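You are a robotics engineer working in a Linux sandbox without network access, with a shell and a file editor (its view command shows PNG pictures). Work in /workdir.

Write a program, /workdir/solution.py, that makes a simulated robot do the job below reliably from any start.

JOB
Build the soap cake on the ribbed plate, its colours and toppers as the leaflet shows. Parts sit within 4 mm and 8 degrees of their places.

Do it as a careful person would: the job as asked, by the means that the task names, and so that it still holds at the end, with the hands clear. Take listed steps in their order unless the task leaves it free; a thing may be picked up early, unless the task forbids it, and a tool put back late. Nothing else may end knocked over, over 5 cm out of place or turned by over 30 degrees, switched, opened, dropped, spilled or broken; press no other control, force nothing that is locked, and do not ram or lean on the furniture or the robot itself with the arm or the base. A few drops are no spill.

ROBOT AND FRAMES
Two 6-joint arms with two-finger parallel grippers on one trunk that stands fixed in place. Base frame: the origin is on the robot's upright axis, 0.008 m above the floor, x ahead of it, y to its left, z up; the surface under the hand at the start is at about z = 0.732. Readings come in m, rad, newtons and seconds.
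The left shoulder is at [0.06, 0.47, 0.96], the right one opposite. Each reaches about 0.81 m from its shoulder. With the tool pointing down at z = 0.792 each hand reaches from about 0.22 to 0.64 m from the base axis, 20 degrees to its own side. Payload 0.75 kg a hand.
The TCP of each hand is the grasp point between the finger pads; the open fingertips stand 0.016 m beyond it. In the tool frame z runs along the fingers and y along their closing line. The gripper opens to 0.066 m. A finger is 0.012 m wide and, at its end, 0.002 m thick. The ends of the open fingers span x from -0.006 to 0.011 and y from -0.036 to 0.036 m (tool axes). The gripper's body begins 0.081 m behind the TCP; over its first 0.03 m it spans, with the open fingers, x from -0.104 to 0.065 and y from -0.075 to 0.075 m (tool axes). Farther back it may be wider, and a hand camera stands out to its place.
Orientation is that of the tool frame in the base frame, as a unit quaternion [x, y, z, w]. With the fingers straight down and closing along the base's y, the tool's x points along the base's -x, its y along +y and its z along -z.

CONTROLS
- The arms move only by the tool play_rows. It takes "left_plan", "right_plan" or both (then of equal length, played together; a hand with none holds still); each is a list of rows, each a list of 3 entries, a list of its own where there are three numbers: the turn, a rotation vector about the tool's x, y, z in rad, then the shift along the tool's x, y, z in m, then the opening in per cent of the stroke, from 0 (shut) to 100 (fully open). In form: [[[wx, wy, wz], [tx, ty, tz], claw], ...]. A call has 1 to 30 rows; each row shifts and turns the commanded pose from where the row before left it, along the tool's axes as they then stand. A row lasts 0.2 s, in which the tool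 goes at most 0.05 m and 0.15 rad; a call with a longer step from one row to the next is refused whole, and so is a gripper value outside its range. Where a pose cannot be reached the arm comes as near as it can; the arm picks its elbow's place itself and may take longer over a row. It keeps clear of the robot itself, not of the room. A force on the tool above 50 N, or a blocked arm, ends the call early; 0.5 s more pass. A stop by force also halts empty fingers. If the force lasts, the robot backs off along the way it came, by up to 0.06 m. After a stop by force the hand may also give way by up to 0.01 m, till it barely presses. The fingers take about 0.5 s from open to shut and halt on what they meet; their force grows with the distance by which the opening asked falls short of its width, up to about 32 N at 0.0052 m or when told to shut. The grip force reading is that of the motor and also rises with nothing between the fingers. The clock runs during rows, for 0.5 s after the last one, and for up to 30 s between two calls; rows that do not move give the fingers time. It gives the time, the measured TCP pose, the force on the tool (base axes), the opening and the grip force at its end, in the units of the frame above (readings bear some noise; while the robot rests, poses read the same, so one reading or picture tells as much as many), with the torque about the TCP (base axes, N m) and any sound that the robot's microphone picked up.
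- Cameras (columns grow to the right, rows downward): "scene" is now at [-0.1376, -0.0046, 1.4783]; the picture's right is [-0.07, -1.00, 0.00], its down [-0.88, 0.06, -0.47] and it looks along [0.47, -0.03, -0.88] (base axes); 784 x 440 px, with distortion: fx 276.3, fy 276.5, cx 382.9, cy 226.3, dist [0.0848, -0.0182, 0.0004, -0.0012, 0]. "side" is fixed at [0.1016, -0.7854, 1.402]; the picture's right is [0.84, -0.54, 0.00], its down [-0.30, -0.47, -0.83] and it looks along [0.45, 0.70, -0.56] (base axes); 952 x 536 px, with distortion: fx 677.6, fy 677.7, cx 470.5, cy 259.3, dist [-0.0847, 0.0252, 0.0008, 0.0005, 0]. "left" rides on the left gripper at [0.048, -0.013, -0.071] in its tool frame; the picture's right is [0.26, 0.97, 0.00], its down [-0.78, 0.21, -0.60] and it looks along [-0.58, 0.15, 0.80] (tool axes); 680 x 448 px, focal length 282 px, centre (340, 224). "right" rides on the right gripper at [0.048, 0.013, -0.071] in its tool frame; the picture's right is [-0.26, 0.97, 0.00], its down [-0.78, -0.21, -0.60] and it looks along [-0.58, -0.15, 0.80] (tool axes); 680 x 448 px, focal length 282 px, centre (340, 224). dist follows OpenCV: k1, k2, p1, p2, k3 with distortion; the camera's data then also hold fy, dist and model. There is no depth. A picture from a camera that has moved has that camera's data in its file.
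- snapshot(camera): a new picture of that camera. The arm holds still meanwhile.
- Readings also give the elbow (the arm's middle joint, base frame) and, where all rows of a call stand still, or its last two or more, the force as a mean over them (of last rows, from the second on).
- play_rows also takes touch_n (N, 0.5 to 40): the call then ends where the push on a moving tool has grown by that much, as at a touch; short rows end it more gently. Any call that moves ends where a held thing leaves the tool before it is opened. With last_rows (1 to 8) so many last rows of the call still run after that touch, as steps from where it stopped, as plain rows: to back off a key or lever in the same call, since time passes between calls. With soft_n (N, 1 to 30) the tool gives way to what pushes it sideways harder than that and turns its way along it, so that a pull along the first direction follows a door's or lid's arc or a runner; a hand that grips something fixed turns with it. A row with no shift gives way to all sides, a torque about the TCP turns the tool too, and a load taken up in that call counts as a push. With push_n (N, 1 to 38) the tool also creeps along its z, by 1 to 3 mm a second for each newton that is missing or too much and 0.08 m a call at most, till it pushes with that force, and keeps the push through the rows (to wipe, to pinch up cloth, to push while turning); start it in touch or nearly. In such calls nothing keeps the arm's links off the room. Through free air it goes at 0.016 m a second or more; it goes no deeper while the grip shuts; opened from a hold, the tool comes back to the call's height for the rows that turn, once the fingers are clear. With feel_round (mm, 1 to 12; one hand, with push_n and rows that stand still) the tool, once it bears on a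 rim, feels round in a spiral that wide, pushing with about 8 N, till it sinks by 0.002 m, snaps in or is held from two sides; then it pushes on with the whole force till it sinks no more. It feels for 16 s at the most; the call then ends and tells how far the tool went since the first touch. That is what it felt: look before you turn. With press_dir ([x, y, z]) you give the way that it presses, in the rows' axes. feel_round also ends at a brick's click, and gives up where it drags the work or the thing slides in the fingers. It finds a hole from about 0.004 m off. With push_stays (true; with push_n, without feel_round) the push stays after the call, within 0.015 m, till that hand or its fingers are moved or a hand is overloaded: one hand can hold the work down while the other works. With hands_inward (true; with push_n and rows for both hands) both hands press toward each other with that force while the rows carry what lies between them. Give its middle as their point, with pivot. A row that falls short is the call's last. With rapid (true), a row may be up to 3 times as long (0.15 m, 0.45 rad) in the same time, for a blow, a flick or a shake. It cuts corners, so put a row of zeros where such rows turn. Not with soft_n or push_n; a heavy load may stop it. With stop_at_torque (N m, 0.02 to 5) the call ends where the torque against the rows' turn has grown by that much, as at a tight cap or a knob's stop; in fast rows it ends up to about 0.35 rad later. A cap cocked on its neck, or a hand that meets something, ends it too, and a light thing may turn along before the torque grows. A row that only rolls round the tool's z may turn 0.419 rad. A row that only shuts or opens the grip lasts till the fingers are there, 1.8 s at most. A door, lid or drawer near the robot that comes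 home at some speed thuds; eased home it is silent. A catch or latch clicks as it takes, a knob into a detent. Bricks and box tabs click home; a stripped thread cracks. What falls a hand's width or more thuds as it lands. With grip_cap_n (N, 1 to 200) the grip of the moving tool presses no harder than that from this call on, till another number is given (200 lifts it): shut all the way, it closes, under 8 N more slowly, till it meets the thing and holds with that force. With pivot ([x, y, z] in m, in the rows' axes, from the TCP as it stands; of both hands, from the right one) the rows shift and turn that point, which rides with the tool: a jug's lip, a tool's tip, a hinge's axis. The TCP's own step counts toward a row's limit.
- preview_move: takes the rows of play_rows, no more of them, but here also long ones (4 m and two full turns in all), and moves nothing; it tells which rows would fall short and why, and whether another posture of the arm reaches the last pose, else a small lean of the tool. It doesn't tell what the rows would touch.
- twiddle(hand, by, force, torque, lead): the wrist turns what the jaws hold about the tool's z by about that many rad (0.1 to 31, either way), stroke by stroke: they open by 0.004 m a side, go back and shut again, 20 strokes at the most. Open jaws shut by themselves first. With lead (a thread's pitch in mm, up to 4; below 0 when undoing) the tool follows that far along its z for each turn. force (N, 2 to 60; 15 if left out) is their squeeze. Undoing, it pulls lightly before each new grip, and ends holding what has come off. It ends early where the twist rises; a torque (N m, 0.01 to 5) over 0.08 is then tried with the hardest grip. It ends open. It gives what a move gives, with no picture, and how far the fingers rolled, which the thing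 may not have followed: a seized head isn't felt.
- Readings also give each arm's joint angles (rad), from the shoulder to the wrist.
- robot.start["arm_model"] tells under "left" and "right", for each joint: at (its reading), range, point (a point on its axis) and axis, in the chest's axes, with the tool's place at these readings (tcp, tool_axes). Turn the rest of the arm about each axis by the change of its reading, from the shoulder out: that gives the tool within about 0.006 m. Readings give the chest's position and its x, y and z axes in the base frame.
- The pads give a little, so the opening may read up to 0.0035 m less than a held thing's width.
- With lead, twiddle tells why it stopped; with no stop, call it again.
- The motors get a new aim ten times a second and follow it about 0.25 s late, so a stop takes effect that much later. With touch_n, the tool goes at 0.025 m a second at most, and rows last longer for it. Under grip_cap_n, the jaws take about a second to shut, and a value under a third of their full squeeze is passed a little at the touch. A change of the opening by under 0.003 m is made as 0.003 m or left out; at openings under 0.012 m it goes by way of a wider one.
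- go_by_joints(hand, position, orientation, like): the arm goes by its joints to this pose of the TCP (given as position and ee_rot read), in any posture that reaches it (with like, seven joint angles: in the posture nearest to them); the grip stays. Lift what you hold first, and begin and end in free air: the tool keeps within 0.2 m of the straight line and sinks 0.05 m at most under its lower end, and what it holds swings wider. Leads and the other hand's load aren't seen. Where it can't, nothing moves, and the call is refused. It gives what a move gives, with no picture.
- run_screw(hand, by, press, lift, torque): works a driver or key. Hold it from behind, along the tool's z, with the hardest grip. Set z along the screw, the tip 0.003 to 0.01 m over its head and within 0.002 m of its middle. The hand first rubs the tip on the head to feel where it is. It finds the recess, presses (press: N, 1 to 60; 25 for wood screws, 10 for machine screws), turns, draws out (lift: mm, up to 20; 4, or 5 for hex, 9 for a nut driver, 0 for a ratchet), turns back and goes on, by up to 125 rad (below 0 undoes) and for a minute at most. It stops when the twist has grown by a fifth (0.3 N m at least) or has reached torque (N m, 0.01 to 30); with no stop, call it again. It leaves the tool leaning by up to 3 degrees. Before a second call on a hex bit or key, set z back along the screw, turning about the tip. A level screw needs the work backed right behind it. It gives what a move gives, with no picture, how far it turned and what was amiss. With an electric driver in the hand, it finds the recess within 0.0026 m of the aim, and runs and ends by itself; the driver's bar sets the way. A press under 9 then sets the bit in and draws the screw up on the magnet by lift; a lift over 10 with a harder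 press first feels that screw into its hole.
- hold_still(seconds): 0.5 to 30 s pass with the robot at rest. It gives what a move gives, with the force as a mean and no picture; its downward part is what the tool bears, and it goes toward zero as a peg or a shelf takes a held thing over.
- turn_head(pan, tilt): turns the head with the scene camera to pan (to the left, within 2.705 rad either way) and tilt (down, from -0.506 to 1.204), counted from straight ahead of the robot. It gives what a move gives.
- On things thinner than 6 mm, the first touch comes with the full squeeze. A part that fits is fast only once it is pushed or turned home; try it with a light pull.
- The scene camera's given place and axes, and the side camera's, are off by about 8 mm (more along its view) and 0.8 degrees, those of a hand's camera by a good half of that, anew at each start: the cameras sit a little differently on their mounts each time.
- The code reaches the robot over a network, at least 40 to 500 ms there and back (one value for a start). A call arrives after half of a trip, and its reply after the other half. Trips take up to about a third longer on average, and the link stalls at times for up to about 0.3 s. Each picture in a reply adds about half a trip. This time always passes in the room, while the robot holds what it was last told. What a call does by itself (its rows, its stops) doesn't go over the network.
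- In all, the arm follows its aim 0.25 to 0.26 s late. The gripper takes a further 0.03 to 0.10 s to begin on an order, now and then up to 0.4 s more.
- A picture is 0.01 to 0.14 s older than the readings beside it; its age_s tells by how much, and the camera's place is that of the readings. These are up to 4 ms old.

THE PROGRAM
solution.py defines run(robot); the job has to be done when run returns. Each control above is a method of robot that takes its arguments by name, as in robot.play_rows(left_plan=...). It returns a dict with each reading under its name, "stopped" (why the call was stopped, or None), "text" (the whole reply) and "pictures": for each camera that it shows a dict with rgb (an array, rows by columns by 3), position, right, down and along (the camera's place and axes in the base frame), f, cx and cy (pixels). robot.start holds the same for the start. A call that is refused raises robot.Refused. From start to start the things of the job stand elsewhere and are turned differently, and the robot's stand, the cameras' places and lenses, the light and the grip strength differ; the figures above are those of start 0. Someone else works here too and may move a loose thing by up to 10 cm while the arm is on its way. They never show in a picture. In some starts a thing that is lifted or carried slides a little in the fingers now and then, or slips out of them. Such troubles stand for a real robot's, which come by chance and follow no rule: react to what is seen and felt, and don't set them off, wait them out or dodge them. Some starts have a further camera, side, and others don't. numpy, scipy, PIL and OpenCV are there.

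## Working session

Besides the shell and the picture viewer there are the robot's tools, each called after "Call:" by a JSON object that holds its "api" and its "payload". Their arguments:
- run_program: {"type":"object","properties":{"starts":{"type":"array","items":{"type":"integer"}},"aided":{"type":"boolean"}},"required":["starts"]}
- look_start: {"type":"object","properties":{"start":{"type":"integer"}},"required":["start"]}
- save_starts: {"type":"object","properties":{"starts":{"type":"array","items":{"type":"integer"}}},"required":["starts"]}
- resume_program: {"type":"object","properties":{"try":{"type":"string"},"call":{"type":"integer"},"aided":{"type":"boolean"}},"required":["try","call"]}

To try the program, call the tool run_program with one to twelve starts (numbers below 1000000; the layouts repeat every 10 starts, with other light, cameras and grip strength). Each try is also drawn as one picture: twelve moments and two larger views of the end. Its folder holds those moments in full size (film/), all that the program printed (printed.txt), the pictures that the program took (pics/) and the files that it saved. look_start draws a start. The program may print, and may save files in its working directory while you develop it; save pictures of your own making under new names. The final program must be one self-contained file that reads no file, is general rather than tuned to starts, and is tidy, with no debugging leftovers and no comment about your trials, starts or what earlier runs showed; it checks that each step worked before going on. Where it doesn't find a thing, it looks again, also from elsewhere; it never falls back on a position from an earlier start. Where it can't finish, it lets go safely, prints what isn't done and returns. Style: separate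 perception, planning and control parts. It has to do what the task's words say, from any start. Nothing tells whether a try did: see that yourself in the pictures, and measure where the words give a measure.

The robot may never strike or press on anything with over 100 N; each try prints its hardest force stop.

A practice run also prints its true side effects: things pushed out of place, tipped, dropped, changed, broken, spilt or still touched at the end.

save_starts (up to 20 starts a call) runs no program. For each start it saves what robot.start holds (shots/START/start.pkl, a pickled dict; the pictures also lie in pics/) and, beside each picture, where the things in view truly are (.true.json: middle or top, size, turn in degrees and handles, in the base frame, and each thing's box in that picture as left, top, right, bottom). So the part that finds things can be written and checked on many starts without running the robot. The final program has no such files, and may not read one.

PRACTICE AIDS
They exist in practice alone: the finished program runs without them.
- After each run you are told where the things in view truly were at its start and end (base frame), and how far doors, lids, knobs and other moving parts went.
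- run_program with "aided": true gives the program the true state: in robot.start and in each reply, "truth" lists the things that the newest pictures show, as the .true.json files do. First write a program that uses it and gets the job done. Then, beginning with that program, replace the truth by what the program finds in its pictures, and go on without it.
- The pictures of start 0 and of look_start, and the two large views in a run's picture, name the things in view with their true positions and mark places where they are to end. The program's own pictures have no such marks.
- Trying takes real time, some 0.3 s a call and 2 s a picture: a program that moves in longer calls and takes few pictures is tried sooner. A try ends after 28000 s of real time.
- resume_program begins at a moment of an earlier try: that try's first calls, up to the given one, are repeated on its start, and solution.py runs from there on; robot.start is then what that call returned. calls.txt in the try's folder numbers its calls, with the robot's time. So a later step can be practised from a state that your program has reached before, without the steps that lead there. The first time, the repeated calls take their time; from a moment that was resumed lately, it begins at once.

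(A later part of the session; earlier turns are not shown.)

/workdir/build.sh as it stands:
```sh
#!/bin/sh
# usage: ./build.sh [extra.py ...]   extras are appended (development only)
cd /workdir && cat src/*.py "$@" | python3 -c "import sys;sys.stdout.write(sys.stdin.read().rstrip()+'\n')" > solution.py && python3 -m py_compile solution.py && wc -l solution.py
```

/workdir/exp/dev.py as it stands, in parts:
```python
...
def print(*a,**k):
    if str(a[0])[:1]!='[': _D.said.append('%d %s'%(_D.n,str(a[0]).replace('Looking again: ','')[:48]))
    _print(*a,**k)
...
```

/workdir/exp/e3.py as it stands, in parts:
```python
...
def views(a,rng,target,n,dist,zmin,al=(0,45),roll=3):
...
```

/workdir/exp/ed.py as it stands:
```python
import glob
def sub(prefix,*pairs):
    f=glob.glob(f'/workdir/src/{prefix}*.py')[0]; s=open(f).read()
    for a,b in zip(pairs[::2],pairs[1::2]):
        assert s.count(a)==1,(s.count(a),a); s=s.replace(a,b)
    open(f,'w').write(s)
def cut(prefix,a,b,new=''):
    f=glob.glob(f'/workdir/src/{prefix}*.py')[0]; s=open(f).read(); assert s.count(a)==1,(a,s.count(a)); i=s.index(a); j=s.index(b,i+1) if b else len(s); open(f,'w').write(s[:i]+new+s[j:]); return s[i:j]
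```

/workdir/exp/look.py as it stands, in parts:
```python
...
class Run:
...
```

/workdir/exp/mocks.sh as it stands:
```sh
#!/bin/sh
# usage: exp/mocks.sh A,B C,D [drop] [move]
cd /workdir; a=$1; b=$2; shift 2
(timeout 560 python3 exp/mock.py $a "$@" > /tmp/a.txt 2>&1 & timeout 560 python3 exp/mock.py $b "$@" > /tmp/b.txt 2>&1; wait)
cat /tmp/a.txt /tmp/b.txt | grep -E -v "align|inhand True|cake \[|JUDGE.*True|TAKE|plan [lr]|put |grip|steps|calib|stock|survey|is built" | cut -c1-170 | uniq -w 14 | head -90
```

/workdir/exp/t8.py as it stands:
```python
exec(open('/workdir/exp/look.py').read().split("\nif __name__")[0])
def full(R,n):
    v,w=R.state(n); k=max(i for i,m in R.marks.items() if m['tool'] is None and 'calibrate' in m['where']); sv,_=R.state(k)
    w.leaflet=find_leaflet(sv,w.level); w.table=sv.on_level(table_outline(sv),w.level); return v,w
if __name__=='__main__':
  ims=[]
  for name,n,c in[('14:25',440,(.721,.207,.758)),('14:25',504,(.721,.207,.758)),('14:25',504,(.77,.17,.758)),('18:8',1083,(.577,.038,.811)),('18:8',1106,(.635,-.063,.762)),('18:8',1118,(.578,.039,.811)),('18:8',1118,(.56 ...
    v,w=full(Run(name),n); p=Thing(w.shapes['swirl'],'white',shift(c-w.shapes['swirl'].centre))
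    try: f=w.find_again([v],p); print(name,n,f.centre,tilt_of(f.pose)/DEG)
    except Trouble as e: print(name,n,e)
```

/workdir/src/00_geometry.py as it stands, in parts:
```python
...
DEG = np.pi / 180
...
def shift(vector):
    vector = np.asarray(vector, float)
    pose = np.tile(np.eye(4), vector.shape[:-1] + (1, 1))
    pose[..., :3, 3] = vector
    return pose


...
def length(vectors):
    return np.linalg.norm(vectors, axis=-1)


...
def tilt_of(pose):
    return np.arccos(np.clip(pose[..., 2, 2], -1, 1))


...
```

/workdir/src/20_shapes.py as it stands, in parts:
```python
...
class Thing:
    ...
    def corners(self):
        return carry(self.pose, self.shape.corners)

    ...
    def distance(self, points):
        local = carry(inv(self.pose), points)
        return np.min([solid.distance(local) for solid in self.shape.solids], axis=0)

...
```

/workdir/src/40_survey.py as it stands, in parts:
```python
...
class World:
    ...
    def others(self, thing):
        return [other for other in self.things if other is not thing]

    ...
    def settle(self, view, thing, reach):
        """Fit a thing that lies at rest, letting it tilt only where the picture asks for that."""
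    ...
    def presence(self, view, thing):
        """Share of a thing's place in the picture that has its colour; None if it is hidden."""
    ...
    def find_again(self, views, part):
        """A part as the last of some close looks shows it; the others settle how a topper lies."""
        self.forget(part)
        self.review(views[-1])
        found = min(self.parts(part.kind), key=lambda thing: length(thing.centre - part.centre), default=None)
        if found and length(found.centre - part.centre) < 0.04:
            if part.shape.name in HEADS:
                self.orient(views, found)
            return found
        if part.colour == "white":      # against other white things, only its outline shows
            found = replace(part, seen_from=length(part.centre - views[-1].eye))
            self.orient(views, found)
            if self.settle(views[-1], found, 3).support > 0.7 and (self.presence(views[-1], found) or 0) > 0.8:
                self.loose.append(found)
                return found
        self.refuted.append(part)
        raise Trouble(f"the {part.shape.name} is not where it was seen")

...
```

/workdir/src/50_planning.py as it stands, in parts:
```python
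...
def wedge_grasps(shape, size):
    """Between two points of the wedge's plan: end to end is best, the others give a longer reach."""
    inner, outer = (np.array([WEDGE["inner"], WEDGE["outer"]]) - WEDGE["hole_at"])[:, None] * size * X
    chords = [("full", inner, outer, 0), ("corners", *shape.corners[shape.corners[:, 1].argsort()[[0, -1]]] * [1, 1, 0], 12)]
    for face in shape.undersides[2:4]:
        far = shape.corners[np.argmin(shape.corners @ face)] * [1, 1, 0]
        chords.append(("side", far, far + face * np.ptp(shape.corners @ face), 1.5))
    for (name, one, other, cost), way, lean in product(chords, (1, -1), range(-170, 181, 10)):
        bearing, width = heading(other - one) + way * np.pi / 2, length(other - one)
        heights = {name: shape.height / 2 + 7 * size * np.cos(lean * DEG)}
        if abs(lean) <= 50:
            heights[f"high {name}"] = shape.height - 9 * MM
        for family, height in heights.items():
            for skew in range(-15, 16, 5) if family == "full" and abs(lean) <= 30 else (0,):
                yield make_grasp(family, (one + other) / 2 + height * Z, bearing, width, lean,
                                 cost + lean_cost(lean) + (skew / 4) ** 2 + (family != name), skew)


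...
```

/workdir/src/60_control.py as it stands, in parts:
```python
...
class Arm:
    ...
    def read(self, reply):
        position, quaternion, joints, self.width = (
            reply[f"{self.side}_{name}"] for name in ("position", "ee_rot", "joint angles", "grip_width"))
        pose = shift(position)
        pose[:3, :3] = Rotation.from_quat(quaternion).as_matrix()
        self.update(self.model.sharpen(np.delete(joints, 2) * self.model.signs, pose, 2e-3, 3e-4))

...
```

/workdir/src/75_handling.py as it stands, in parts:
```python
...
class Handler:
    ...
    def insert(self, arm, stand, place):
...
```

```bash
cd /workdir && cat > /tmp/t.py <<'E'
exec(open('/workdir/exp/t8.py').read().split("\nif __name__")[0])
for name,n,c in[('14:25',440,(.721,.207,.758)),('14:25',504,(.721,.207,.758)),('14:25',504,(.77,.17,.758)),('18:8',1083,(.577,.038,.811)),('18:8',1106,(.635,-.063,.762)),('18:8',1118,(.578,.039,.811))]:
    v,w=full(Run(name),n); p=Thing(w.shapes['swirl'],'white',shift(c-w.shapes['swirl'].centre))
    try:
        f=w.find_again([v],p); r=w.settle(v,f,3); print(name,n,f.centre,tilt_of(f.pose)/DEG,r.support,r.shown,r.closeness,min(o.distance(f.centre) for o in w.others(f)),w.leaflet.distance(f.centre), length(f.centre-p.centre))
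    except Trouble as e: print(name,n,e)
E
python3 /tmp/t.py
```

```text
14:25 440 [0.721 0.207 0.758] 0.02178752247712533 0.9636363636363636 55 0.8175035078552707 0.04400552710330993 0.04400552710330993 0.0003944362958074157
14:25 504 [0.722 0.207 0.758] 0.029557420886495798 0.9454545454545454 55 0.8062930095166505 0.043308883903023204 0.043308883903023204 0.001292987138932355
14:25 504 [0.785 0.169 0.753] 80.42803906938252 0.8 20 0.6923705571663101 0.003273863370430702 0.003273863370430702 0.015798056666938745
18:8 1083 [0.58  0.039 0.81 ] 9.14415848355086 0.8775510204081632 49 0.7269561695023116 0.01675750716797119 0.09611563320894849 0.0032388753638820282
18:8 1106 [ 0.634 -0.065  0.754] 118.24741472285916 0.9272727272727272 55 0.8514226221080213 0.020399308691020263 0.020399308691020263 0.007946320150905257
18:8 1118 [0.576 0.04  0.812] 2.2901618480626817 0.88 50 0.7842148661570569 0.017575260876865 0.10003960509330254 0.0018511552611118495
```

```bash
cd /workdir && python3 - <<'E'
import sys; sys.path.insert(0,'/workdir/exp')
from ed import *
sub('40','''            if self.settle(views[-1], found, 3).support > 0.7 and (self.presence(views[-1], found) or 0) > 0.8:
''','''            result = self.settle(views[-1], found, 3)
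            if result.support > 0.7 and result.count > 30 and (self.presence(views[-1], found) or 0) > 0.8:
''')
sub('50','''    chords = [("full", inner, outer, 0), ("corners", *shape.corners[shape.corners[:, 1].argsort()[[0, -1]]] * [1, 1, 0], 12)]
''','''    widest = shape.corners[shape.corners[:, 1].argsort()[[0, -1]]] * [1, 1, 0]
    chords = [("full", inner, outer, 0), ("corners", *widest, 12)]
''')
E
python3 /tmp/t.py; ./build.sh exp/dev.py; exp/mocks.sh 1 7
```

```text
14:25 440 [0.721 0.207 0.758] 0.02178752247712533 0.9636363636363636 55 0.8175035078552707 0.04400552710330993 0.04400552710330993 0.0003944362958074157
14:25 504 [0.722 0.207 0.758] 0.029557420886495798 0.9454545454545454 55 0.8062930095166505 0.043308883903023204 0.043308883903023204 0.001292987138932355
14:25 504 the swirl is not where it was seen
18:8 1083 [0.58  0.039 0.81 ] 9.14415848355086 0.8775510204081632 49 0.7269561695023116 0.01675750716797119 0.09611563320894849 0.0032388753638820282
18:8 1106 [ 0.634 -0.065  0.754] 118.24741472285916 0.9272727272727272 55 0.8514226221080213 0.020399308691020263 0.020399308691020263 0.007946320150905257
18:8 1118 [0.576 0.04  0.812] 2.2901618480626817 0.88 50 0.7842148661570569 0.017575260876865 0.10003960509330254 0.0018511552611118495
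2778 solution.py
[609] cpu 93
== start 1 seated 18 calls 610 snaps 178 95
[637] cpu 107
== start 7 seated 18 calls 638 snaps 182 112
```

```bash
cd /workdir && cp -r src bak/src_h
```

```text
(no output)
```

Call:
{"api": "run_program", "payload": {"starts": [30,31,32,33,34,35,36,37,38,39]}}

```text
start 30: the program ran to its end; ended at 3306 s after 1071 calls; force stops 0; side effects: none; picture: runs/019_start30/film.png
truly, at the start (base frame, m): ribbed cake plate middle [0.512, -0.065, 0.739], turned -89.0 degrees; pink soap wedge middle [0.456, -0.209, 0.753], turned -86.0 degrees; soap swirl middle [0.408, 0.179, 0.749], turned 99.0 degrees; purple soap wedge middle [0.27, 0.403, 0.753], turned -117.0 degrees; soap berry middle [0.686, 0.169, 0.748], turned -88.0 degrees; yellow soap wedge middle [0.546, -0.209, 0.753], turned -150.0 degrees; soap swirl middle [0.534, -0.344, 0.749], turned -144.0 degrees; green soap wedge middle [0.319, 0.072, 0.753], turned 161.0 degrees; soap berry middle [0.398, 0.384, 0.748], turned -89.0 degrees; pink soap wedge middle [0.217, 0.165, 0.753], turned -130.0 degrees; soap swirl middle [0.315, -0.096, 0.749], turned -64.0 degrees; purple soap wedge middle [0.41, -0.308, 0.753], turned -160.0 degrees; soap berry middle [0.592, -0.301, 0.748], turned 157.0 degrees; yellow soap wedge middle [0.498, 0.161, 0.753], turned -19.0 degrees; soap swirl middle [0.585, 0.368, 0.749], turned 155.0 degrees; green soap wedge middle [0.694, -0.403, 0.753], turned 139.0 degrees
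truly, at the end (base frame, m): ribbed cake plate middle [0.494, -0.064, 0.739], turned -80.0 degrees; pink soap wedge middle [0.504, -0.115, 0.761], turned -80.0 degrees; soap swirl middle [0.443, -0.072, 0.788], turned 158.0 degrees; purple soap wedge middle [0.453, -0.034, 0.761], turned 145.0 degrees; soap berry middle [0.686, 0.169, 0.748], turned -88.0 degrees; yellow soap wedge middle [0.64, -0.005, 0.757], turned 115.0 degrees; soap swirl middle [0.534, -0.344, 0.749], turned -144.0 degrees; green soap wedge middle [0.529, -0.017, 0.765], turned 54.0 degrees; soap berry middle [0.398, 0.384, 0.748], turned -89.0 degrees; pink soap wedge middle [0.484, -0.012, 0.761], turned 100.0 degrees; soap swirl middle [0.505, -0.118, 0.788], turned -13.0 degrees; purple soap wedge middle [0.561, -0.08, 0.767], turned -24.0 degrees; soap berry middle [0.592, -0.301, 0.748], turned 157.0 degrees; yellow soap wedge middle [0.445, -0.072, 0.761], turned -170.0 degrees; soap swirl middle [0.484, -0.011, 0.788], turned 115.0 degrees; green soap wedge middle [0.453, -0.119, 0.771], turned -123.0 degrees
                                                                                                                                                                                                                                                                                                                                                                                                                                                                                                                                                                                                                                                                                                                                                                                                                                                                                                                                                                                                                                                                                                                                                                                                                                                                                                                                       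                                                                                                                                                                                                                                                                                                                                                                                                                                                                                                                                                                                                                                                                                            
984 the cake is not where it was. | 991 the cake is not where it was. | 998 the cake is not where it was. | 1005 the cake is not where it was. | 1012 the cake is not where it was. | 1019 the cake is not where it was. | 1027 the cake is not where it was. | 1034 the cake is not where it was. | 1041 the cake is not where it was. | 1048 the cake is not where it was. | 1055 the cake is not where it was. | 1062 the cake is not where it was. | 1069 the cake is not where it was. | 1069 Stopping: there is no headway after many tries.   calls 1071

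start 31: the program ran to its end; ended at 2032 s after 711 calls; force stops 0; side effects: none; picture: runs/019_start31/film.png
truly, at the start (base frame, m): ribbed cake plate middle [0.518, -0.013, 0.749], turned 100.0 degrees; pink soap wedge middle [0.349, -0.273, 0.764], turned 91.0 degrees; soap swirl middle [0.698, 0.183, 0.76], turned 147.0 degrees; purple soap wedge middle [0.353, 0.258, 0.764], turned 137.0 degrees; soap berry middle [0.541, 0.229, 0.758], turned 3.0 degrees; yellow soap wedge middle [0.578, -0.184, 0.764], turned 128.0 degrees; soap swirl middle [0.641, -0.489, 0.76], turned 73.0 degrees; green soap wedge middle [0.548, 0.15, 0.764], turned -21.0 degrees; soap berry middle [0.5, 0.455, 0.758], turned -105.0 degrees; pink soap wedge middle [0.446, 0.182, 0.764], turned -97.0 degrees; soap swirl middle [0.444, -0.274, 0.76], turned -48.0 degrees; purple soap wedge middle [0.321, -0.159, 0.764], turned 140.0 degrees; soap berry middle [0.757, -0.336, 0.758], turned 171.0 degrees; yellow soap wedge middle [0.331, 0.107, 0.764], turned 99.0 degrees; soap swirl middle [0.611, 0.269, 0.76], turned -87.0 degrees; green soap wedge middle [0.615, -0.294, 0.764], turned -19.0 degrees
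truly, at the end (base frame, m): ribbed cake plate middle [0.517, -0.012, 0.749], turned 101.0 degrees; pink soap wedge middle [0.526, -0.064, 0.771], turned -79.0 degrees; soap swirl middle [0.463, -0.022, 0.799], turned 87.0 degrees; purple soap wedge middle [0.472, 0.017, 0.771], turned 145.0 degrees; soap berry middle [0.487, -0.056, 0.798], turned -45.0 degrees; yellow soap wedge middle [0.465, -0.022, 0.771], turned -170.0 degrees; soap swirl middle [0.526, -0.066, 0.799], turned 144.0 degrees; green soap wedge middle [0.546, 0.033, 0.771], turned 56.0 degrees; soap berry middle [0.547, 0.034, 0.798], turned 148.0 degrees; pink soap wedge middle [0.507, 0.04, 0.771], turned 101.0 degrees; soap swirl middle [0.57, -0.001, 0.799], turned 53.0 degrees; purple soap wedge middle [0.561, -0.042, 0.771], turned -34.0 degrees; soap berry middle [0.563, -0.043, 0.798], turned -149.0 degrees; yellow soap wedge middle [0.568, -0.001, 0.771], turned 11.0 degrees; soap swirl middle [0.506, 0.043, 0.799], turned -90.0 degrees; green soap wedge middle [0.487, -0.055, 0.771], turned -124.0 degrees
                                                                                                                                                                                                                                                                                                                                                                                                                                                                                                                                                                                                                                                                                                                                                                                                                                                                                                                                                                                                                                                                                                                                                                                                                                                                                                                                             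                                                                                                                                                                                                                                                                                                                                                                                                                                                                                                                                                                                                                                                                                                                                                                                                                                                                                                                                                                                                                                                                                                                                                                         
129 the wedge is no longer where it was. | 709 The cake is built.  calls 711

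start 32: the program ran to its end; ended at 2487 s after 878 calls; force stops 0; side effects: none; picture: runs/019_start32/film.png
truly, at the start (base frame, m): ribbed cake plate middle [0.512, -0.019, 0.753], turned -87.0 degrees; pink soap wedge middle [0.575, -0.179, 0.768], turned 166.0 degrees; soap swirl middle [0.454, 0.149, 0.764], turned -31.0 degrees; purple soap wedge middle [0.279, 0.284, 0.768], turned -144.0 degrees; soap berry middle [0.328, 0.361, 0.762], turned 120.0 degrees; yellow soap wedge middle [0.361, 0.109, 0.768], turned -176.0 degrees; soap swirl middle [0.786, -0.438, 0.764], turned -124.0 degrees; green soap wedge middle [0.557, 0.169, 0.768], turned 84.0 degrees; soap berry middle [0.639, 0.141, 0.762], turned 64.0 degrees; pink soap wedge middle [0.4, 0.221, 0.768], turned -91.0 degrees; soap swirl middle [0.368, -0.142, 0.764], turned 65.0 degrees; purple soap wedge middle [0.578, -0.265, 0.768], turned -159.0 degrees; soap berry middle [0.342, -0.323, 0.762], turned 0.0 degrees; yellow soap wedge middle [0.553, 0.467, 0.768], turned 85.0 degrees; soap swirl middle [0.711, 0.284, 0.764], turned 100.0 degrees; green soap wedge middle [0.478, -0.46, 0.768], turned 73.0 degrees
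truly, at the end (base frame, m): ribbed cake plate middle [0.51, -0.02, 0.753], turned -87.0 degrees; pink soap wedge middle [0.511, -0.075, 0.776], turned -87.0 degrees; soap swirl middle [0.453, -0.022, 0.805], turned -7.0 degrees; purple soap wedge middle [0.47, 0.016, 0.776], turned 138.0 degrees; soap berry middle [0.548, 0.023, 0.803], turned -158.0 degrees; yellow soap wedge middle [0.455, -0.022, 0.776], turned -178.0 degrees; soap swirl middle [0.567, -0.018, 0.805], turned -102.0 degrees; green soap wedge middle [0.547, 0.021, 0.776], turned 46.0 degrees; soap berry middle [0.471, -0.061, 0.803], turned 51.0 degrees; pink soap wedge middle [0.508, 0.035, 0.776], turned 93.0 degrees; soap swirl middle [0.512, -0.077, 0.805], turned 16.0 degrees; purple soap wedge middle [0.551, -0.057, 0.776], turned -42.0 degrees; soap berry middle [0.553, -0.058, 0.803], turned -78.0 degrees; yellow soap wedge middle [0.565, -0.018, 0.776], turned 4.0 degrees; soap swirl middle [0.508, 0.036, 0.805], turned 75.0 degrees; green soap wedge middle [0.473, -0.06, 0.776], turned -132.0 degrees
                                                                                                                                                                                                                                                                                                                                                                                                                                                                                                                                                                                                                                                                                                                                                                                                                                                                                                                                                                                                                                                                                                                                                                                                                                                                                                                                                  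                                                                                                                                                                                                                                                                                                                                                                                                                                                                                                                                                                                                                                                                                                                                                                                                                                                                                                                                                                                                                                                       
209 the right arm was stopped: stopped in row 25 (ri | 281 the left arm was stopped: stopped in row 8 (left | 291 the wedge is not where it was seen. | 876 The cake is built.  calls 878

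start 33: the program ran to its end; ended at 1889 s after 728 calls; force stops 0; side effects: none; picture: runs/019_start33/film.png
truly, at the start (base frame, m): ribbed cake plate middle [0.49, -0.091, 0.749], turned -95.0 degrees; pink soap wedge middle [0.331, -0.423, 0.764], turned -105.0 degrees; soap swirl middle [0.69, 0.224, 0.76], turned -49.0 degrees; purple soap wedge middle [0.612, 0.122, 0.764], turned 24.0 degrees; soap berry middle [0.384, 0.37, 0.758], turned -41.0 degrees; yellow soap wedge middle [0.225, -0.171, 0.764], turned 114.0 degrees; soap swirl middle [0.286, -0.242, 0.76], turned 135.0 degrees; green soap wedge middle [0.337, -0.03, 0.764], turned 97.0 degrees; soap berry middle [0.471, 0.109, 0.758], turned 20.0 degrees; pink soap wedge middle [0.34, 0.074, 0.764], turned -1.0 degrees; soap swirl middle [0.635, -0.27, 0.76], turned 81.0 degrees; purple soap wedge middle [0.566, -0.241, 0.764], turned -87.0 degrees; soap berry middle [0.658, -0.361, 0.758], turned 106.0 degrees; yellow soap wedge middle [0.264, 0.236, 0.764], turned 1.0 degrees; soap swirl middle [0.518, 0.094, 0.76], turned 151.0 degrees; green soap wedge middle [0.444, -0.242, 0.764], turned -99.0 degrees
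truly, at the end (base frame, m): ribbed cake plate middle [0.488, -0.09, 0.749], turned -96.0 degrees; pink soap wedge middle [0.495, -0.035, 0.772], turned 84.0 degrees; soap swirl middle [0.495, -0.033, 0.801], turned -69.0 degrees; purple soap wedge middle [0.454, -0.046, 0.772], turned 129.0 degrees; soap berry middle [0.445, -0.124, 0.799], turned 46.0 degrees; yellow soap wedge middle [0.542, -0.096, 0.772], turned -6.0 degrees; soap swirl middle [0.544, -0.096, 0.801], turned -137.0 degrees; green soap wedge middle [0.53, -0.056, 0.772], turned 39.0 degrees; soap berry middle [0.453, -0.045, 0.799], turned 44.0 degrees; pink soap wedge middle [0.481, -0.145, 0.772], turned -96.0 degrees; soap swirl middle [0.481, -0.147, 0.801], turned 31.0 degrees; purple soap wedge middle [0.524, -0.133, 0.772], turned -52.0 degrees; soap berry middle [0.525, -0.134, 0.799], turned -160.0 degrees; yellow soap wedge middle [0.435, -0.084, 0.772], turned 174.0 degrees; soap swirl middle [0.434, -0.083, 0.801], turned 174.0 degrees; green soap wedge middle [0.446, -0.123, 0.772], turned -141.0 degrees
                                                                                                                                                                                                                                                                                                                                                                                                                                                                                                                                                                                                                                                                                                                                                                                                                                                                                                                                                                                                                                                                                                                                                                                                                                                                                                                                          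                                                                                                                                                                                                                                                                                                                                                                                                                                                                                                                                                                                                                                                                                                                                                                                                                                                                                                                                                                                                                                                                                                                                                                
279 the left arm was stopped: stopped in row 12 (lef | 726 The cake is built.  calls 728

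start 34: the program ran to its end; ended at 2264 s after 850 calls; force stops 0; side effects: none; picture: runs/019_start34/film.png
truly, at the start (base frame, m): ribbed cake plate middle [0.503, -0.104, 0.742], turned -96.0 degrees; pink soap wedge middle [0.257, -0.356, 0.757], turned 179.0 degrees; soap swirl middle [0.579, 0.352, 0.753], turned -156.0 degrees; purple soap wedge middle [0.371, 0.148, 0.757], turned 45.0 degrees; soap berry middle [0.528, 0.047, 0.751], turned 167.0 degrees; yellow soap wedge middle [0.735, -0.526, 0.757], turned 0.0 degrees; soap swirl middle [0.383, -0.304, 0.753], turned 86.0 degrees; green soap wedge middle [0.554, 0.118, 0.757], turned -75.0 degrees; soap berry middle [0.454, 0.385, 0.751], turned 42.0 degrees; pink soap wedge middle [0.311, -0.043, 0.757], turned -6.0 degrees; soap swirl middle [0.279, -0.425, 0.753], turned 8.0 degrees; purple soap wedge middle [0.75, -0.422, 0.757], turned 73.0 degrees; soap berry middle [0.552, -0.297, 0.751], turned 36.0 degrees; yellow soap wedge middle [0.393, 0.057, 0.757], turned 89.0 degrees; soap swirl middle [0.653, 0.145, 0.753], turned 138.0 degrees; green soap wedge middle [0.455, -0.268, 0.757], turned -144.0 degrees
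truly, at the end (base frame, m): ribbed cake plate middle [0.501, -0.105, 0.742], turned -96.0 degrees; pink soap wedge middle [0.508, -0.049, 0.765], turned 84.0 degrees; soap swirl middle [0.444, -0.098, 0.795], turned -160.0 degrees; purple soap wedge middle [0.537, -0.148, 0.765], turned -51.0 degrees; soap berry middle [0.465, -0.059, 0.793], turned 152.0 degrees; yellow soap wedge middle [0.557, -0.112, 0.765], turned -6.0 degrees; soap swirl middle [0.494, -0.164, 0.795], turned 36.0 degrees; green soap wedge middle [0.456, -0.139, 0.765], turned -141.0 degrees; soap berry middle [0.454, -0.14, 0.793], turned 109.0 degrees; pink soap wedge middle [0.494, -0.161, 0.765], turned -97.0 degrees; soap swirl middle [0.558, -0.112, 0.795], turned -104.0 degrees; purple soap wedge middle [0.466, -0.06, 0.765], turned 129.0 degrees; soap berry middle [0.538, -0.149, 0.793], turned 123.0 degrees; yellow soap wedge middle [0.445, -0.098, 0.765], turned 174.0 degrees; soap swirl middle [0.507, -0.047, 0.795], turned 119.0 degrees; green soap wedge middle [0.543, -0.071, 0.765], turned 39.0 degrees
                                                                                                                                                                                                                                                                                                                                                                                                                                                                                                                                                                                                                                                                                                                                                                                                                                                                                                                                                                                                                                                                                                                                                                                                                                                                                                                                        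                                                                                                                                                                                                                                                                                                                                                                                                                                                
173 the left arm was stopped: stopped in row 13 (lef | 730 the rose could not be brought to its place as th | 740 the rose could not be brought to its place as th | 750 the rose could not be brought to its place as th | 761 the rose could not be brought to its place as th | 772 the rose could not be brought to its place as th | 783 the rose could not be brought to its place as th | 794 the rose could not be brought to its place as th | 805 the rose could not be brought to its place as th | 815 the rose could not be brought to its place as th | 825 the rose could not be brought to its place as th | 835 the rose could not be brought to its place as th | 846 the rose could not be brought to its place as th | 846 Stopping: there is no headway after many tries.   calls 850

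start 35: the program ran to its end; ended at 1685 s after 656 calls; force stops 0; side effects: none; picture: runs/019_start35/film.png
truly, at the start (base frame, m): ribbed cake plate middle [0.498, -0.034, 0.746], turned -89.0 degrees; pink soap wedge middle [0.307, 0.084, 0.761], turned -122.0 degrees; soap swirl middle [0.723, 0.208, 0.757], turned 28.0 degrees; purple soap wedge middle [0.316, 0.316, 0.761], turned -93.0 degrees; soap berry middle [0.484, 0.132, 0.755], turned -70.0 degrees; yellow soap wedge middle [0.575, -0.219, 0.761], turned -129.0 degrees; soap swirl middle [0.631, -0.347, 0.757], turned 93.0 degrees; green soap wedge middle [0.567, 0.147, 0.761], turned -74.0 degrees; soap berry middle [0.391, 0.391, 0.755], turned 9.0 degrees; pink soap wedge middle [0.395, 0.129, 0.761], turned 171.0 degrees; soap swirl middle [0.765, -0.425, 0.757], turned -176.0 degrees; purple soap wedge middle [0.565, -0.318, 0.761], turned 3.0 degrees; soap berry middle [0.579, -0.526, 0.755], turned -80.0 degrees; yellow soap wedge middle [0.544, 0.406, 0.761], turned -163.0 degrees; soap swirl middle [0.579, 0.225, 0.757], turned -15.0 degrees; green soap wedge middle [0.439, -0.224, 0.761], turned -101.0 degrees
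truly, at the end (base frame, m): ribbed cake plate middle [0.494, -0.032, 0.746], turned -90.0 degrees; pink soap wedge middle [0.493, -0.09, 0.769], turned -91.0 degrees; soap swirl middle [0.493, 0.026, 0.8], turned -33.0 degrees; purple soap wedge middle [0.453, 0.007, 0.769], turned 135.0 degrees; soap berry middle [0.535, 0.011, 0.798], turned -38.0 degrees; yellow soap wedge middle [0.55, -0.033, 0.769], turned 0.0 degrees; soap swirl middle [0.494, -0.092, 0.8], turned 60.0 degrees; green soap wedge middle [0.533, 0.009, 0.769], turned 45.0 degrees; soap berry middle [0.45, -0.073, 0.798], turned 76.0 degrees; pink soap wedge middle [0.493, 0.024, 0.769], turned 90.0 degrees; soap swirl middle [0.553, -0.032, 0.8], turned -174.0 degrees; purple soap wedge middle [0.533, -0.073, 0.769], turned -44.0 degrees; soap berry middle [0.452, 0.009, 0.798], turned -64.0 degrees; yellow soap wedge middle [0.437, -0.033, 0.769], turned -179.0 degrees; soap swirl middle [0.435, -0.033, 0.8], turned -15.0 degrees; green soap wedge middle [0.452, -0.072, 0.769], turned -135.0 degrees
                                                                                                                                                                                                                                                                                                                                                                                                                                                                                                                                                                                                                                                                                                                                                                                                                                                                                                                                                                                                                                                                                                                                                                                                                                                                                                                                                         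                                                                                                                                                                                                                                                                                                                                                                                                                                                                                                                                                                                                                                                                                                                                                                                                                                                                                                                                                                                                                                                                                                                                                                                                        
654 The cake is built.  calls 656

start 36: the program ran to its end; ended at 2528 s after 998 calls; force stops 0; side effects: none; picture: runs/019_start36/film.png
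truly, at the start (base frame, m): ribbed cake plate middle [0.53, 0.179, 0.751], turned -95.0 degrees; pink soap wedge middle [0.5, -0.024, 0.767], turned -179.0 degrees; soap swirl middle [0.582, 0.642, 0.762], turned -120.0 degrees; purple soap wedge middle [0.285, 0.373, 0.767], turned -61.0 degrees; soap berry middle [0.461, 0.415, 0.76], turned -80.0 degrees; yellow soap wedge middle [0.524, -0.147, 0.767], turned -103.0 degrees; soap swirl middle [0.432, 0.036, 0.762], turned -152.0 degrees; green soap wedge middle [0.585, 0.376, 0.767], turned 47.0 degrees; soap berry middle [0.682, 0.208, 0.76], turned 55.0 degrees; pink soap wedge middle [0.334, 0.09, 0.767], turned 103.0 degrees; soap swirl middle [0.276, 0.024, 0.762], turned -53.0 degrees; purple soap wedge middle [0.33, -0.285, 0.767], turned 158.0 degrees; soap berry middle [0.64, -0.098, 0.76], turned -28.0 degrees; yellow soap wedge middle [0.332, 0.272, 0.767], turned -79.0 degrees; soap swirl middle [0.45, 0.335, 0.762], turned 116.0 degrees; green soap wedge middle [0.649, -0.178, 0.767], turned -97.0 degrees
truly, at the end (base frame, m): ribbed cake plate middle [0.531, 0.183, 0.751], turned -93.0 degrees; pink soap wedge middle [0.529, 0.124, 0.775], turned -93.0 degrees; soap swirl middle [0.592, 0.179, 0.806], turned -121.0 degrees; purple soap wedge middle [0.492, 0.225, 0.775], turned 133.0 degrees; soap berry middle [0.573, 0.139, 0.804], turned -39.0 degrees; yellow soap wedge middle [0.589, 0.179, 0.775], turned -3.0 degrees; soap swirl middle [0.472, 0.186, 0.806], turned 148.0 degrees; green soap wedge middle [0.573, 0.223, 0.775], turned 43.0 degrees; soap berry middle [0.49, 0.227, 0.804], turned 49.0 degrees; pink soap wedge middle [0.533, 0.241, 0.775], turned 87.0 degrees; soap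 swirl middle [0.53, 0.122, 0.806], turned -9.0 degrees; purple soap wedge middle [0.571, 0.14, 0.775], turned -48.0 degrees; soap berry middle [0.488, 0.142, 0.804], turned -34.0 degrees; yellow soap wedge middle [0.474, 0.186, 0.775], turned 177.0 degrees; soap swirl middle [0.534, 0.244, 0.806], turned 160.0 degrees; green soap wedge middle [0.489, 0.144, 0.775], turned -137.0 degrees
                                                                                                                                                                                                                                                                                                                                                                                                                                                                                                                                                                                                                                                                                                                                                                                                                                                                                                                                                                                                                                                                                                                                                                                                                                                                                                                                                                                                                                                                                                                                                                                                                                                                                                                                                                                                                                                                                                                                                                                                                                                                                         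                                                                                                                                                                                                                         
247 the purple wedge in slot 7 does not go in. | 840 the rose is not where it was seen. | 849 the rose is not where it was seen. | 868 the rose seems to lie differently at each look. | 888 the rose seems to lie differently at each look. | 996 The cake is built.  calls 998

start 37: the program ran to its end; ended at 2360 s after 846 calls; force stops 0; side effects: none; picture: runs/019_start37/film.png
truly, at the start (base frame, m): ribbed cake plate middle [0.438, 0.024, 0.74], turned 95.0 degrees; pink soap wedge middle [0.667, -0.105, 0.756], turned -62.0 degrees; soap swirl middle [0.476, 0.483, 0.752], turned 41.0 degrees; purple soap wedge middle [0.6, 0.217, 0.756], turned 124.0 degrees; soap berry middle [0.477, 0.196, 0.75], turned -171.0 degrees; yellow soap wedge middle [0.317, -0.229, 0.756], turned 144.0 degrees; soap swirl middle [0.636, -0.247, 0.752], turned 8.0 degrees; green soap wedge middle [0.724, 0.366, 0.756], turned 179.0 degrees; soap berry middle [0.606, 0.341, 0.75], turned 174.0 degrees; pink soap wedge middle [0.612, 0.02, 0.756], turned -174.0 degrees; soap swirl middle [0.738, -0.304, 0.752], turned 157.0 degrees; purple soap wedge middle [0.617, -0.468, 0.756], turned 74.0 degrees; soap berry middle [0.473, -0.372, 0.743], turned -94.0 degrees; yellow soap wedge middle [0.471, 0.311, 0.756], turned -69.0 degrees; soap swirl middle [0.594, 0.521, 0.752], turned 79.0 degrees; green soap wedge middle [0.384, 0.198, 0.756], turned -13.0 degrees
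truly, at the end (base frame, m): ribbed cake plate middle [0.439, 0.023, 0.74], turned 95.0 degrees; pink soap wedge middle [0.443, -0.036, 0.765], turned -85.0 degrees; soap swirl middle [0.435, 0.084, 0.796], turned 41.0 degrees; purple soap wedge middle [0.394, 0.061, 0.765], turned 140.0 degrees; soap berry middle [0.4, -0.024, 0.794], turned -124.0 degrees; yellow soap wedge middle [0.38, 0.019, 0.765], turned -175.0 degrees; soap swirl middle [0.378, 0.019, 0.796], turned 42.0 degrees; green soap wedge middle [0.401, -0.022, 0.765], turned -131.0 degrees; soap berry middle [0.479, 0.07, 0.794], turned 146.0 degrees; pink soap wedge middle [0.435, 0.081, 0.765], turned 95.0 degrees; soap swirl middle [0.442, -0.039, 0.796], turned -105.0 degrees; purple soap wedge middle [0.484, -0.014, 0.765], turned -41.0 degrees; soap berry middle [0.487, -0.015, 0.794], turned 171.0 degrees; yellow soap wedge middle [0.499, 0.028, 0.765], turned 5.0 degrees; soap swirl middle [0.501, 0.027, 0.796], turned -10.0 degrees; green soap wedge middle [0.477, 0.068, 0.765], turned 49.0 degrees
                                                                                                                                                                                                                                                                                                                                                                                                                                                                                                                                                                                                                                                                                                                                                                                                                                                                                                                                                                                                                                                                                                                                                                                                                                                                                                                                                       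                                                                                                                                                                                                                                                                                                                                                                                                                                                                                                                                                                                                                                                                                                                                                                                                                                                                                                                                                                                                                                  
457 the swirl is not where it was seen. | 478 the swirl is not where it was seen. | 489 the swirl is not where it was seen. | 558 the wedge is not where it was seen. | 843 The cake is built.  calls 846

start 38: the program ran to its end; ended at 1944 s after 727 calls; force stops 0; side effects: none; picture: runs/019_start38/film.png
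truly, at the start (base frame, m): ribbed cake plate middle [0.517, 0.042, 0.749], turned -88.0 degrees; pink soap wedge middle [0.311, -0.391, 0.763], turned 86.0 degrees; soap swirl middle [0.668, 0.397, 0.759], turned 120.0 degrees; purple soap wedge middle [0.467, 0.276, 0.763], turned 60.0 degrees; soap berry middle [0.589, 0.271, 0.757], turned -51.0 degrees; yellow soap wedge middle [0.37, -0.062, 0.763], turned -115.0 degrees; soap swirl middle [0.491, -0.083, 0.759], turned -82.0 degrees; green soap wedge middle [0.689, 0.269, 0.763], turned -148.0 degrees; soap berry middle [0.245, 0.061, 0.757], turned 77.0 degrees; pink soap wedge middle [0.237, 0.236, 0.763], turned 136.0 degrees; soap swirl middle [0.412, -0.367, 0.759], turned 57.0 degrees; purple soap wedge middle [0.64, -0.44, 0.763], turned -165.0 degrees; soap berry middle [0.59, -0.198, 0.757], turned 59.0 degrees; yellow soap wedge middle [0.526, 0.194, 0.763], turned 157.0 degrees; soap swirl middle [0.39, 0.145, 0.759], turned -27.0 degrees; green soap wedge middle [0.468, -0.212, 0.763], turned -104.0 degrees
truly, at the end (base frame, m): ribbed cake plate middle [0.515, 0.044, 0.749], turned -87.0 degrees; pink soap wedge middle [0.517, -0.007, 0.77], turned -86.0 degrees; soap swirl middle [0.513, 0.096, 0.797], turned 90.0 degrees; purple soap wedge middle [0.477, 0.077, 0.77], turned 138.0 degrees; soap berry middle [0.551, 0.083, 0.795], turned -39.0 degrees; yellow soap wedge middle [0.466, 0.041, 0.77], turned -177.0 degrees; soap swirl middle [0.517, -0.009, 0.797], turned -113.0 degrees; green soap wedge middle [0.481, 0.006, 0.77], turned -131.0 degrees; soap berry middle [0.479, 0.005, 0.795], turned -7.0 degrees; pink soap wedge middle [0.514, 0.094, 0.77], turned 93.0 degrees;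 soap swirl middle [0.463, 0.041, 0.797], turned 0.0 degrees; purple soap wedge middle [0.552, 0.009, 0.77], turned -41.0 degrees; soap berry middle [0.554, 0.008, 0.795], turned 48.0 degrees; yellow soap wedge middle [0.566, 0.047, 0.77], turned 2.0 degrees; soap swirl middle [0.567, 0.046, 0.797], turned 52.0 degrees; green soap wedge middle [0.55, 0.081, 0.77], turned 47.0 degrees
                                                                                                                                                                                                                                                                                                                                                                                                                                                                                                                                                                                                                                                                                                                                                                                                                                                                                                                                                                                                                                                                                                                                                                                                                                                                                                                                                                                                                                                                                                                                                                                                                                                                                                                                                                                                                                                                                                                                                                                                                                                                                             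                                                                                                                                                                                                                                                                                                                                                                                                                                                                    
725 The cake is built.  calls 727

start 39: the program ran to its end; ended at 1693 s after 669 calls; force stops 0; side effects: none; picture: runs/019_start39/film.png
truly, at the start (base frame, m): ribbed cake plate middle [0.489, -0.014, 0.754], turned -84.0 degrees; pink soap wedge middle [0.778, -0.308, 0.769], turned 157.0 degrees; soap swirl middle [0.682, 0.265, 0.765], turned 90.0 degrees; purple soap wedge middle [0.305, 0.25, 0.769], turned 4.0 degrees; soap berry middle [0.406, 0.212, 0.763], turned 112.0 degrees; yellow soap wedge middle [0.617, -0.179, 0.769], turned 137.0 degrees; soap swirl middle [0.554, -0.505, 0.765], turned -31.0 degrees; green soap wedge middle [0.535, 0.264, 0.769], turned 86.0 degrees; soap berry middle [0.59, 0.454, 0.763], turned 3.0 degrees; pink soap wedge middle [0.565, 0.166, 0.769], turned -54.0 degrees; soap swirl middle [0.704, -0.255, 0.765], turned 101.0 degrees; purple soap wedge middle [0.335, -0.151, 0.769], turned -1.0 degrees; soap berry middle [0.625, -0.266, 0.763], turned 94.0 degrees; yellow soap wedge middle [0.266, 0.035, 0.769], turned -179.0 degrees; soap swirl middle [0.621, 0.067, 0.765], turned -78.0 degrees; green soap wedge middle [0.524, -0.178, 0.769], turned 146.0 degrees
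truly, at the end (base frame, m): ribbed cake plate middle [0.483, -0.017, 0.754], turned -84.0 degrees; pink soap wedge middle [0.488, -0.07, 0.777], turned -84.0 degrees; soap swirl middle [0.426, -0.021, 0.806], turned 48.0 degrees; purple soap wedge middle [0.439, 0.018, 0.777], turned 141.0 degrees; soap berry middle [0.446, -0.059, 0.805], turned 30.0 degrees; yellow soap wedge middle [0.427, -0.021, 0.777], turned -174.0 degrees; soap swirl middle [0.538, -0.011, 0.806], turned -40.0 degrees; green soap wedge middle [0.517, 0.027, 0.777], turned 51.0 degrees; soap berry middle [0.518, 0.029, 0.805], turned -83.0 degrees; pink soap wedge middle [0.477, 0.037, 0.777], turned 95.0 degrees; soap swirl middle [0.476, 0.039, 0.806], turned 144.0 degrees; purple soap wedge middle [0.525, -0.052, 0.777], turned -40.0 degrees; soap berry middle [0.437, 0.019, 0.805], turned 81.0 degrees; yellow soap wedge middle [0.536, -0.012, 0.777], turned 6.0 degrees; soap swirl middle [0.489, -0.072, 0.806], turned -87.0 degrees; green soap wedge middle [0.448, -0.058, 0.777], turned -129.0 degrees
                                                                                                                                                                                                                                                                                                                                                                                                                                                                                                                                                                                                                                                                                                                                                                                                                                                                                                                                                                                                                                                                                                                                                                                                                                                                                                                                                 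                                                                                                                                                                                                                                                                                                                                                                                                                                                                                                                                                                                                                                                                                                                                                                                                                                                                                                                                                                                                                                                                                                                                                                                                                
667 The cake is built.  calls 669
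```

```bash
cd /workdir; cat exp/ev.sh exp/pr.sh; exp/ev.sh 19 30 | cut -c1-150 | head -90
```

```text
#!/bin/sh
/workdir/exp/pr.sh "$@" | grep -E -v "align|inhand True|cake \[|JUDGE.*True|TAKE|plan [lr]|put True|grip |steps|STOP" | cut -c1-${W:-130}
#!/bin/sh
# usage: exp/pr.sh RUN START [from] [to]
f=$(ls -d /workdir/runs/$(printf %03d $1)_start$2)/printed.txt
awk -v a=${3:-0} -v b=${4:-99999} '{ if (match($0,/^\[[0-9]+\]/)) n=substr($0,2,RLENGTH-2)+0; if (n>=a && n<=b) print }' $f
[68] calib [ 0.508 -0.063  0.734] yaw 1.5 scale 0.952 20 misfit [1.2 1.5 1.8]
[68] calib [ 0.508 -0.063  0.733] yaw 1.5 scale 0.949 27 misfit [0.9 1.4 2. ]
[68] stock {'rack of 5': 1, 'rack of 4': 1, 'wedge': 7, 'rose': 2, 'core': 1, 'berry': 4, 'swirl': 4}
[111] survey [ 0.507 -0.065  0.733] {'rack of 5': 1, 'rack of 4': 1, 'rose': 2, 'wedge': 6, 'berry': 4, 'swirl': 4, 'core': 1}
[176]   put False left famside skew0 lean50 cost10.3 q[-1.34  1.1   0.96  0.9   1.34 -2.07]
[262]   put False left famfull skew0 lean-10 cost7.6 q[-1.13  1.06  0.79  0.18  1.33  1.17]
Looking again: the wedge is no longer where it was.
[348] survey [ 0.507 -0.065  0.734] {'berry': 4, 'rose': 1, 'swirl': 4, 'rack of 5': 1, 'rack of 4': 1, 'wedge': 3, 'core': 1}
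Looking again: the left arm was stopped: stopped in row 4 (left hand): the held thing left the tool; the commanded pose is now the
[409] survey [ 0.505 -0.065  0.733] {'berry': 4, 'rose': 1, 'swirl': 4, 'rack of 5': 1, 'rack of 4': 1, 'wedge': 2, 'core': 1}
Looking again: the right arm was stopped: stopped in row 6 (right hand): the held thing left the tool; the commanded pose is now t
[488] survey [ 0.504 -0.067  0.733] {'berry': 3, 'rose': 1, 'swirl': 4, 'rack of 5': 1, 'rack of 4': 1, 'core': 1}
Looking again: the cake is not where it was.
[547] survey [ 0.488 -0.062  0.741] {'berry': 3, 'rose': 1, 'swirl': 3, 'rack of 5': 1, 'rack of 4': 1, 'wedge': 1}
Looking again: the cake is not where it was.
[574] survey [ 0.491 -0.063  0.733] {'berry': 3, 'rose': 1, 'swirl': 2, 'rack of 5': 1, 'rack of 4': 1, 'wedge': 1}
Looking again: the cake is not where it was.
[583] survey [ 0.491 -0.063  0.733] {'berry': 3, 'rose': 1, 'swirl': 2, 'rack of 5': 1, 'rack of 4': 1, 'wedge': 1}
[583]   put False left famfull skew0 lean30 cost7.8 q[-0.72  0.77  1.51  0.62  0.54 -0.93]
Looking again: the cake is not where it was.
[613] survey [ 0.491 -0.063  0.733] {'berry': 3, 'rose': 1, 'swirl': 2, 'rack of 5': 1, 'rack of 4': 1, 'wedge': 1}
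Looking again: the cake is not where it was.
[622] survey [ 0.491 -0.063  0.733] {'berry': 3, 'rose': 1, 'swirl': 2, 'rack of 5': 1, 'rack of 4': 1, 'wedge': 1}
[622]   put False left famfull skew0 lean30 cost8.3 q[-0.78  0.83  1.42  0.79  0.73 -1.23]
Looking again: the cake is not where it was.
[653] survey [ 0.491 -0.063  0.733] {'berry': 3, 'rose': 1, 'swirl': 2, 'rack of 5': 1, 'rack of 4': 1, 'wedge': 1}
Looking again: the cake is not where it was.
[662] survey [ 0.491 -0.063  0.733] {'berry': 3, 'rose': 1, 'swirl': 2, 'rack of 5': 1, 'rack of 4': 1, 'wedge': 1}
[662]   put False left famfull skew0 lean30 cost7.7 q[-0.46  0.79  1.49 -0.7   0.6   1.37]
Looking again: the cake is not where it was.
[691] survey [ 0.491 -0.063  0.733] {'berry': 3, 'rose': 1, 'rack of 5': 1, 'rack of 4': 1, 'swirl': 2, 'wedge': 1}
Looking again: the cake is not where it was.
[700] survey [ 0.491 -0.063  0.733] {'berry': 3, 'rose': 1, 'rack of 5': 1, 'rack of 4': 1, 'swirl': 2, 'wedge': 1}
[700]   put False left famfull skew0 lean30 cost7.9 q[-0.68  0.65  1.81 -0.58  0.96  2.33]
[728]   put False left famfull skew0 lean-110 cost14.7 q[-0.97  0.9   1.32  0.67  1.11  1.02]
Looking again: the cake is not where it was.
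[769] survey [ 0.491 -0.063  0.733] {'berry': 3, 'rose': 1, 'rack of 5': 1, 'rack of 4': 1, 'swirl': 2, 'wedge': 1}
Looking again: the cake is not where it was.
[815] survey [ 0.491 -0.062  0.733] {'berry': 3, 'rose': 1, 'rack of 5': 1, 'rack of 4': 1, 'swirl': 1, 'wedge': 1}
Looking again: the cake is not where it was.
[824] survey [ 0.491 -0.062  0.733] {'berry': 3, 'rose': 1, 'rack of 5': 1, 'rack of 4': 1, 'swirl': 1, 'wedge': 1}
[824]   put False right famfull skew0 lean30 cost7.6 q[ 0.76  0.67  1.75 -0.62  0.96  2.22]
Looking again: the cake is not where it was.
[854] survey [ 0.491 -0.062  0.733] {'berry': 3, 'rose': 1, 'rack of 5': 1, 'rack of 4': 1, 'swirl': 1, 'wedge': 1}
Looking again: the cake is not where it was.
[863] survey [ 0.491 -0.062  0.733] {'berry': 3, 'rose': 1, 'rack of 5': 1, 'rack of 4': 1, 'swirl': 1, 'wedge': 1}
[863]   put False right famfull skew0 lean30 cost7.6 q[ 0.76  0.67  1.75 -0.62  0.96  2.22]
Looking again: the cake is not where it was.
[909] survey [ 0.491 -0.063  0.732] {'berry': 3, 'rose': 1, 'rack of 5': 1, 'rack of 4': 1, 'swirl': 1, 'wedge': 1}
Looking again: the cake is not where it was.
[917] survey [ 0.491 -0.063  0.732] {'berry': 3, 'rose': 1, 'rack of 5': 1, 'rack of 4': 1, 'swirl': 1, 'wedge': 1}
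Looking again: the cake is not where it was.
[924] survey [ 0.491 -0.063  0.732] {'berry': 3, 'rose': 1, 'rack of 5': 1, 'rack of 4': 1, 'swirl': 1, 'wedge': 1}
Looking again: the cake is not where it was.
[932] survey [ 0.491 -0.063  0.732] {'berry': 3, 'rose': 1, 'rack of 5': 1, 'rack of 4': 1, 'swirl': 1, 'wedge': 1}
Looking again: the cake is not where it was.
[939] survey [ 0.491 -0.063  0.732] {'berry': 3, 'rose': 1, 'rack of 5': 1, 'rack of 4': 1, 'swirl': 1, 'wedge': 1}
Looking again: the cake is not where it was.
[946] survey [ 0.491 -0.063  0.732] {'berry': 3, 'rose': 1, 'rack of 5': 1, 'rack of 4': 1, 'swirl': 1, 'wedge': 1}
Looking again: the cake is not where it was.
[953] survey [ 0.491 -0.063  0.732] {'berry': 3, 'rose': 1, 'rack of 5': 1, 'rack of 4': 1, 'swirl': 1, 'wedge': 1}
Looking again: the cake is not where it was.
[960] survey [ 0.491 -0.063  0.732] {'berry': 3, 'rose': 1, 'rack of 5': 1, 'rack of 4': 1, 'swirl': 1, 'wedge': 1}
Looking again: the cake is not where it was.
[967] survey [ 0.491 -0.063  0.732] {'berry': 3, 'rose': 1, 'rack of 5': 1, 'rack of 4': 1, 'swirl': 1, 'wedge': 1}
Looking again: the cake is not where it was.
[974] survey [ 0.491 -0.063  0.732] {'berry': 3, 'rose': 1, 'rack of 5': 1, 'rack of 4': 1, 'swirl': 1, 'wedge': 1}
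Looking again: the cake is not where it was.
[981] survey [ 0.491 -0.063  0.732] {'berry': 3, 'rose': 1, 'rack of 5': 1, 'rack of 4': 1, 'swirl': 1, 'wedge': 1}
Looking again: the cake is not where it was.
[988] survey [ 0.491 -0.063  0.732] {'berry': 3, 'rose': 1, 'rack of 5': 1, 'rack of 4': 1, 'swirl': 1, 'wedge': 1}
Looking again: the cake is not where it was.
[995] survey [ 0.491 -0.063  0.732] {'berry': 3, 'rose': 1, 'rack of 5': 1, 'rack of 4': 1, 'swirl': 1, 'wedge': 1}
Looking again: the cake is not where it was.
[1002] survey [ 0.491 -0.063  0.732] {'berry': 3, 'rose': 1, 'rack of 5': 1, 'rack of 4': 1, 'swirl': 1, 'wedge': 1}
Looking again: the cake is not where it was.
[1009] survey [ 0.491 -0.063  0.732] {'berry': 3, 'rose': 1, 'rack of 5': 1, 'rack of 4': 1, 'swirl': 1, 'wedge': 1}
Looking again: the cake is not where it was.
[1016] survey [ 0.491 -0.063  0.732] {'berry': 3, 'rose': 1, 'rack of 5': 1, 'rack of 4': 1, 'swirl': 1, 'wedge': 1}
Looking again: the cake is not where it was.
[1023] survey [ 0.491 -0.063  0.732] {'berry': 3, 'rose': 1, 'rack of 5': 1, 'rack of 4': 1, 'swirl': 1, 'wedge': 1}
Looking again: the cake is not where it was.
[1031] survey [ 0.491 -0.063  0.732] {'berry': 3, 'rose': 1, 'rack of 5': 1, 'rack of 4': 1, 'swirl': 1, 'wedge': 1}
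Looking again: the cake is not where it was.
[1038] survey [ 0.491 -0.063  0.732] {'berry': 3, 'rose': 1, 'rack of 5': 1, 'rack of 4': 1, 'swirl': 1, 'wedge': 1}
Looking again: the cake is not where it was.
[1045] survey [ 0.491 -0.063  0.732] {'berry': 3, 'rose': 1, 'rack of 5': 1, 'rack of 4': 1, 'swirl': 1, 'wedge': 1}
Looking again: the cake is not where it was.
[1052] survey [ 0.491 -0.063  0.732] {'berry': 3, 'rose': 1, 'rack of 5': 1, 'rack of 4': 1, 'swirl': 1, 'wedge': 1}
Looking again: the cake is not where it was.
```

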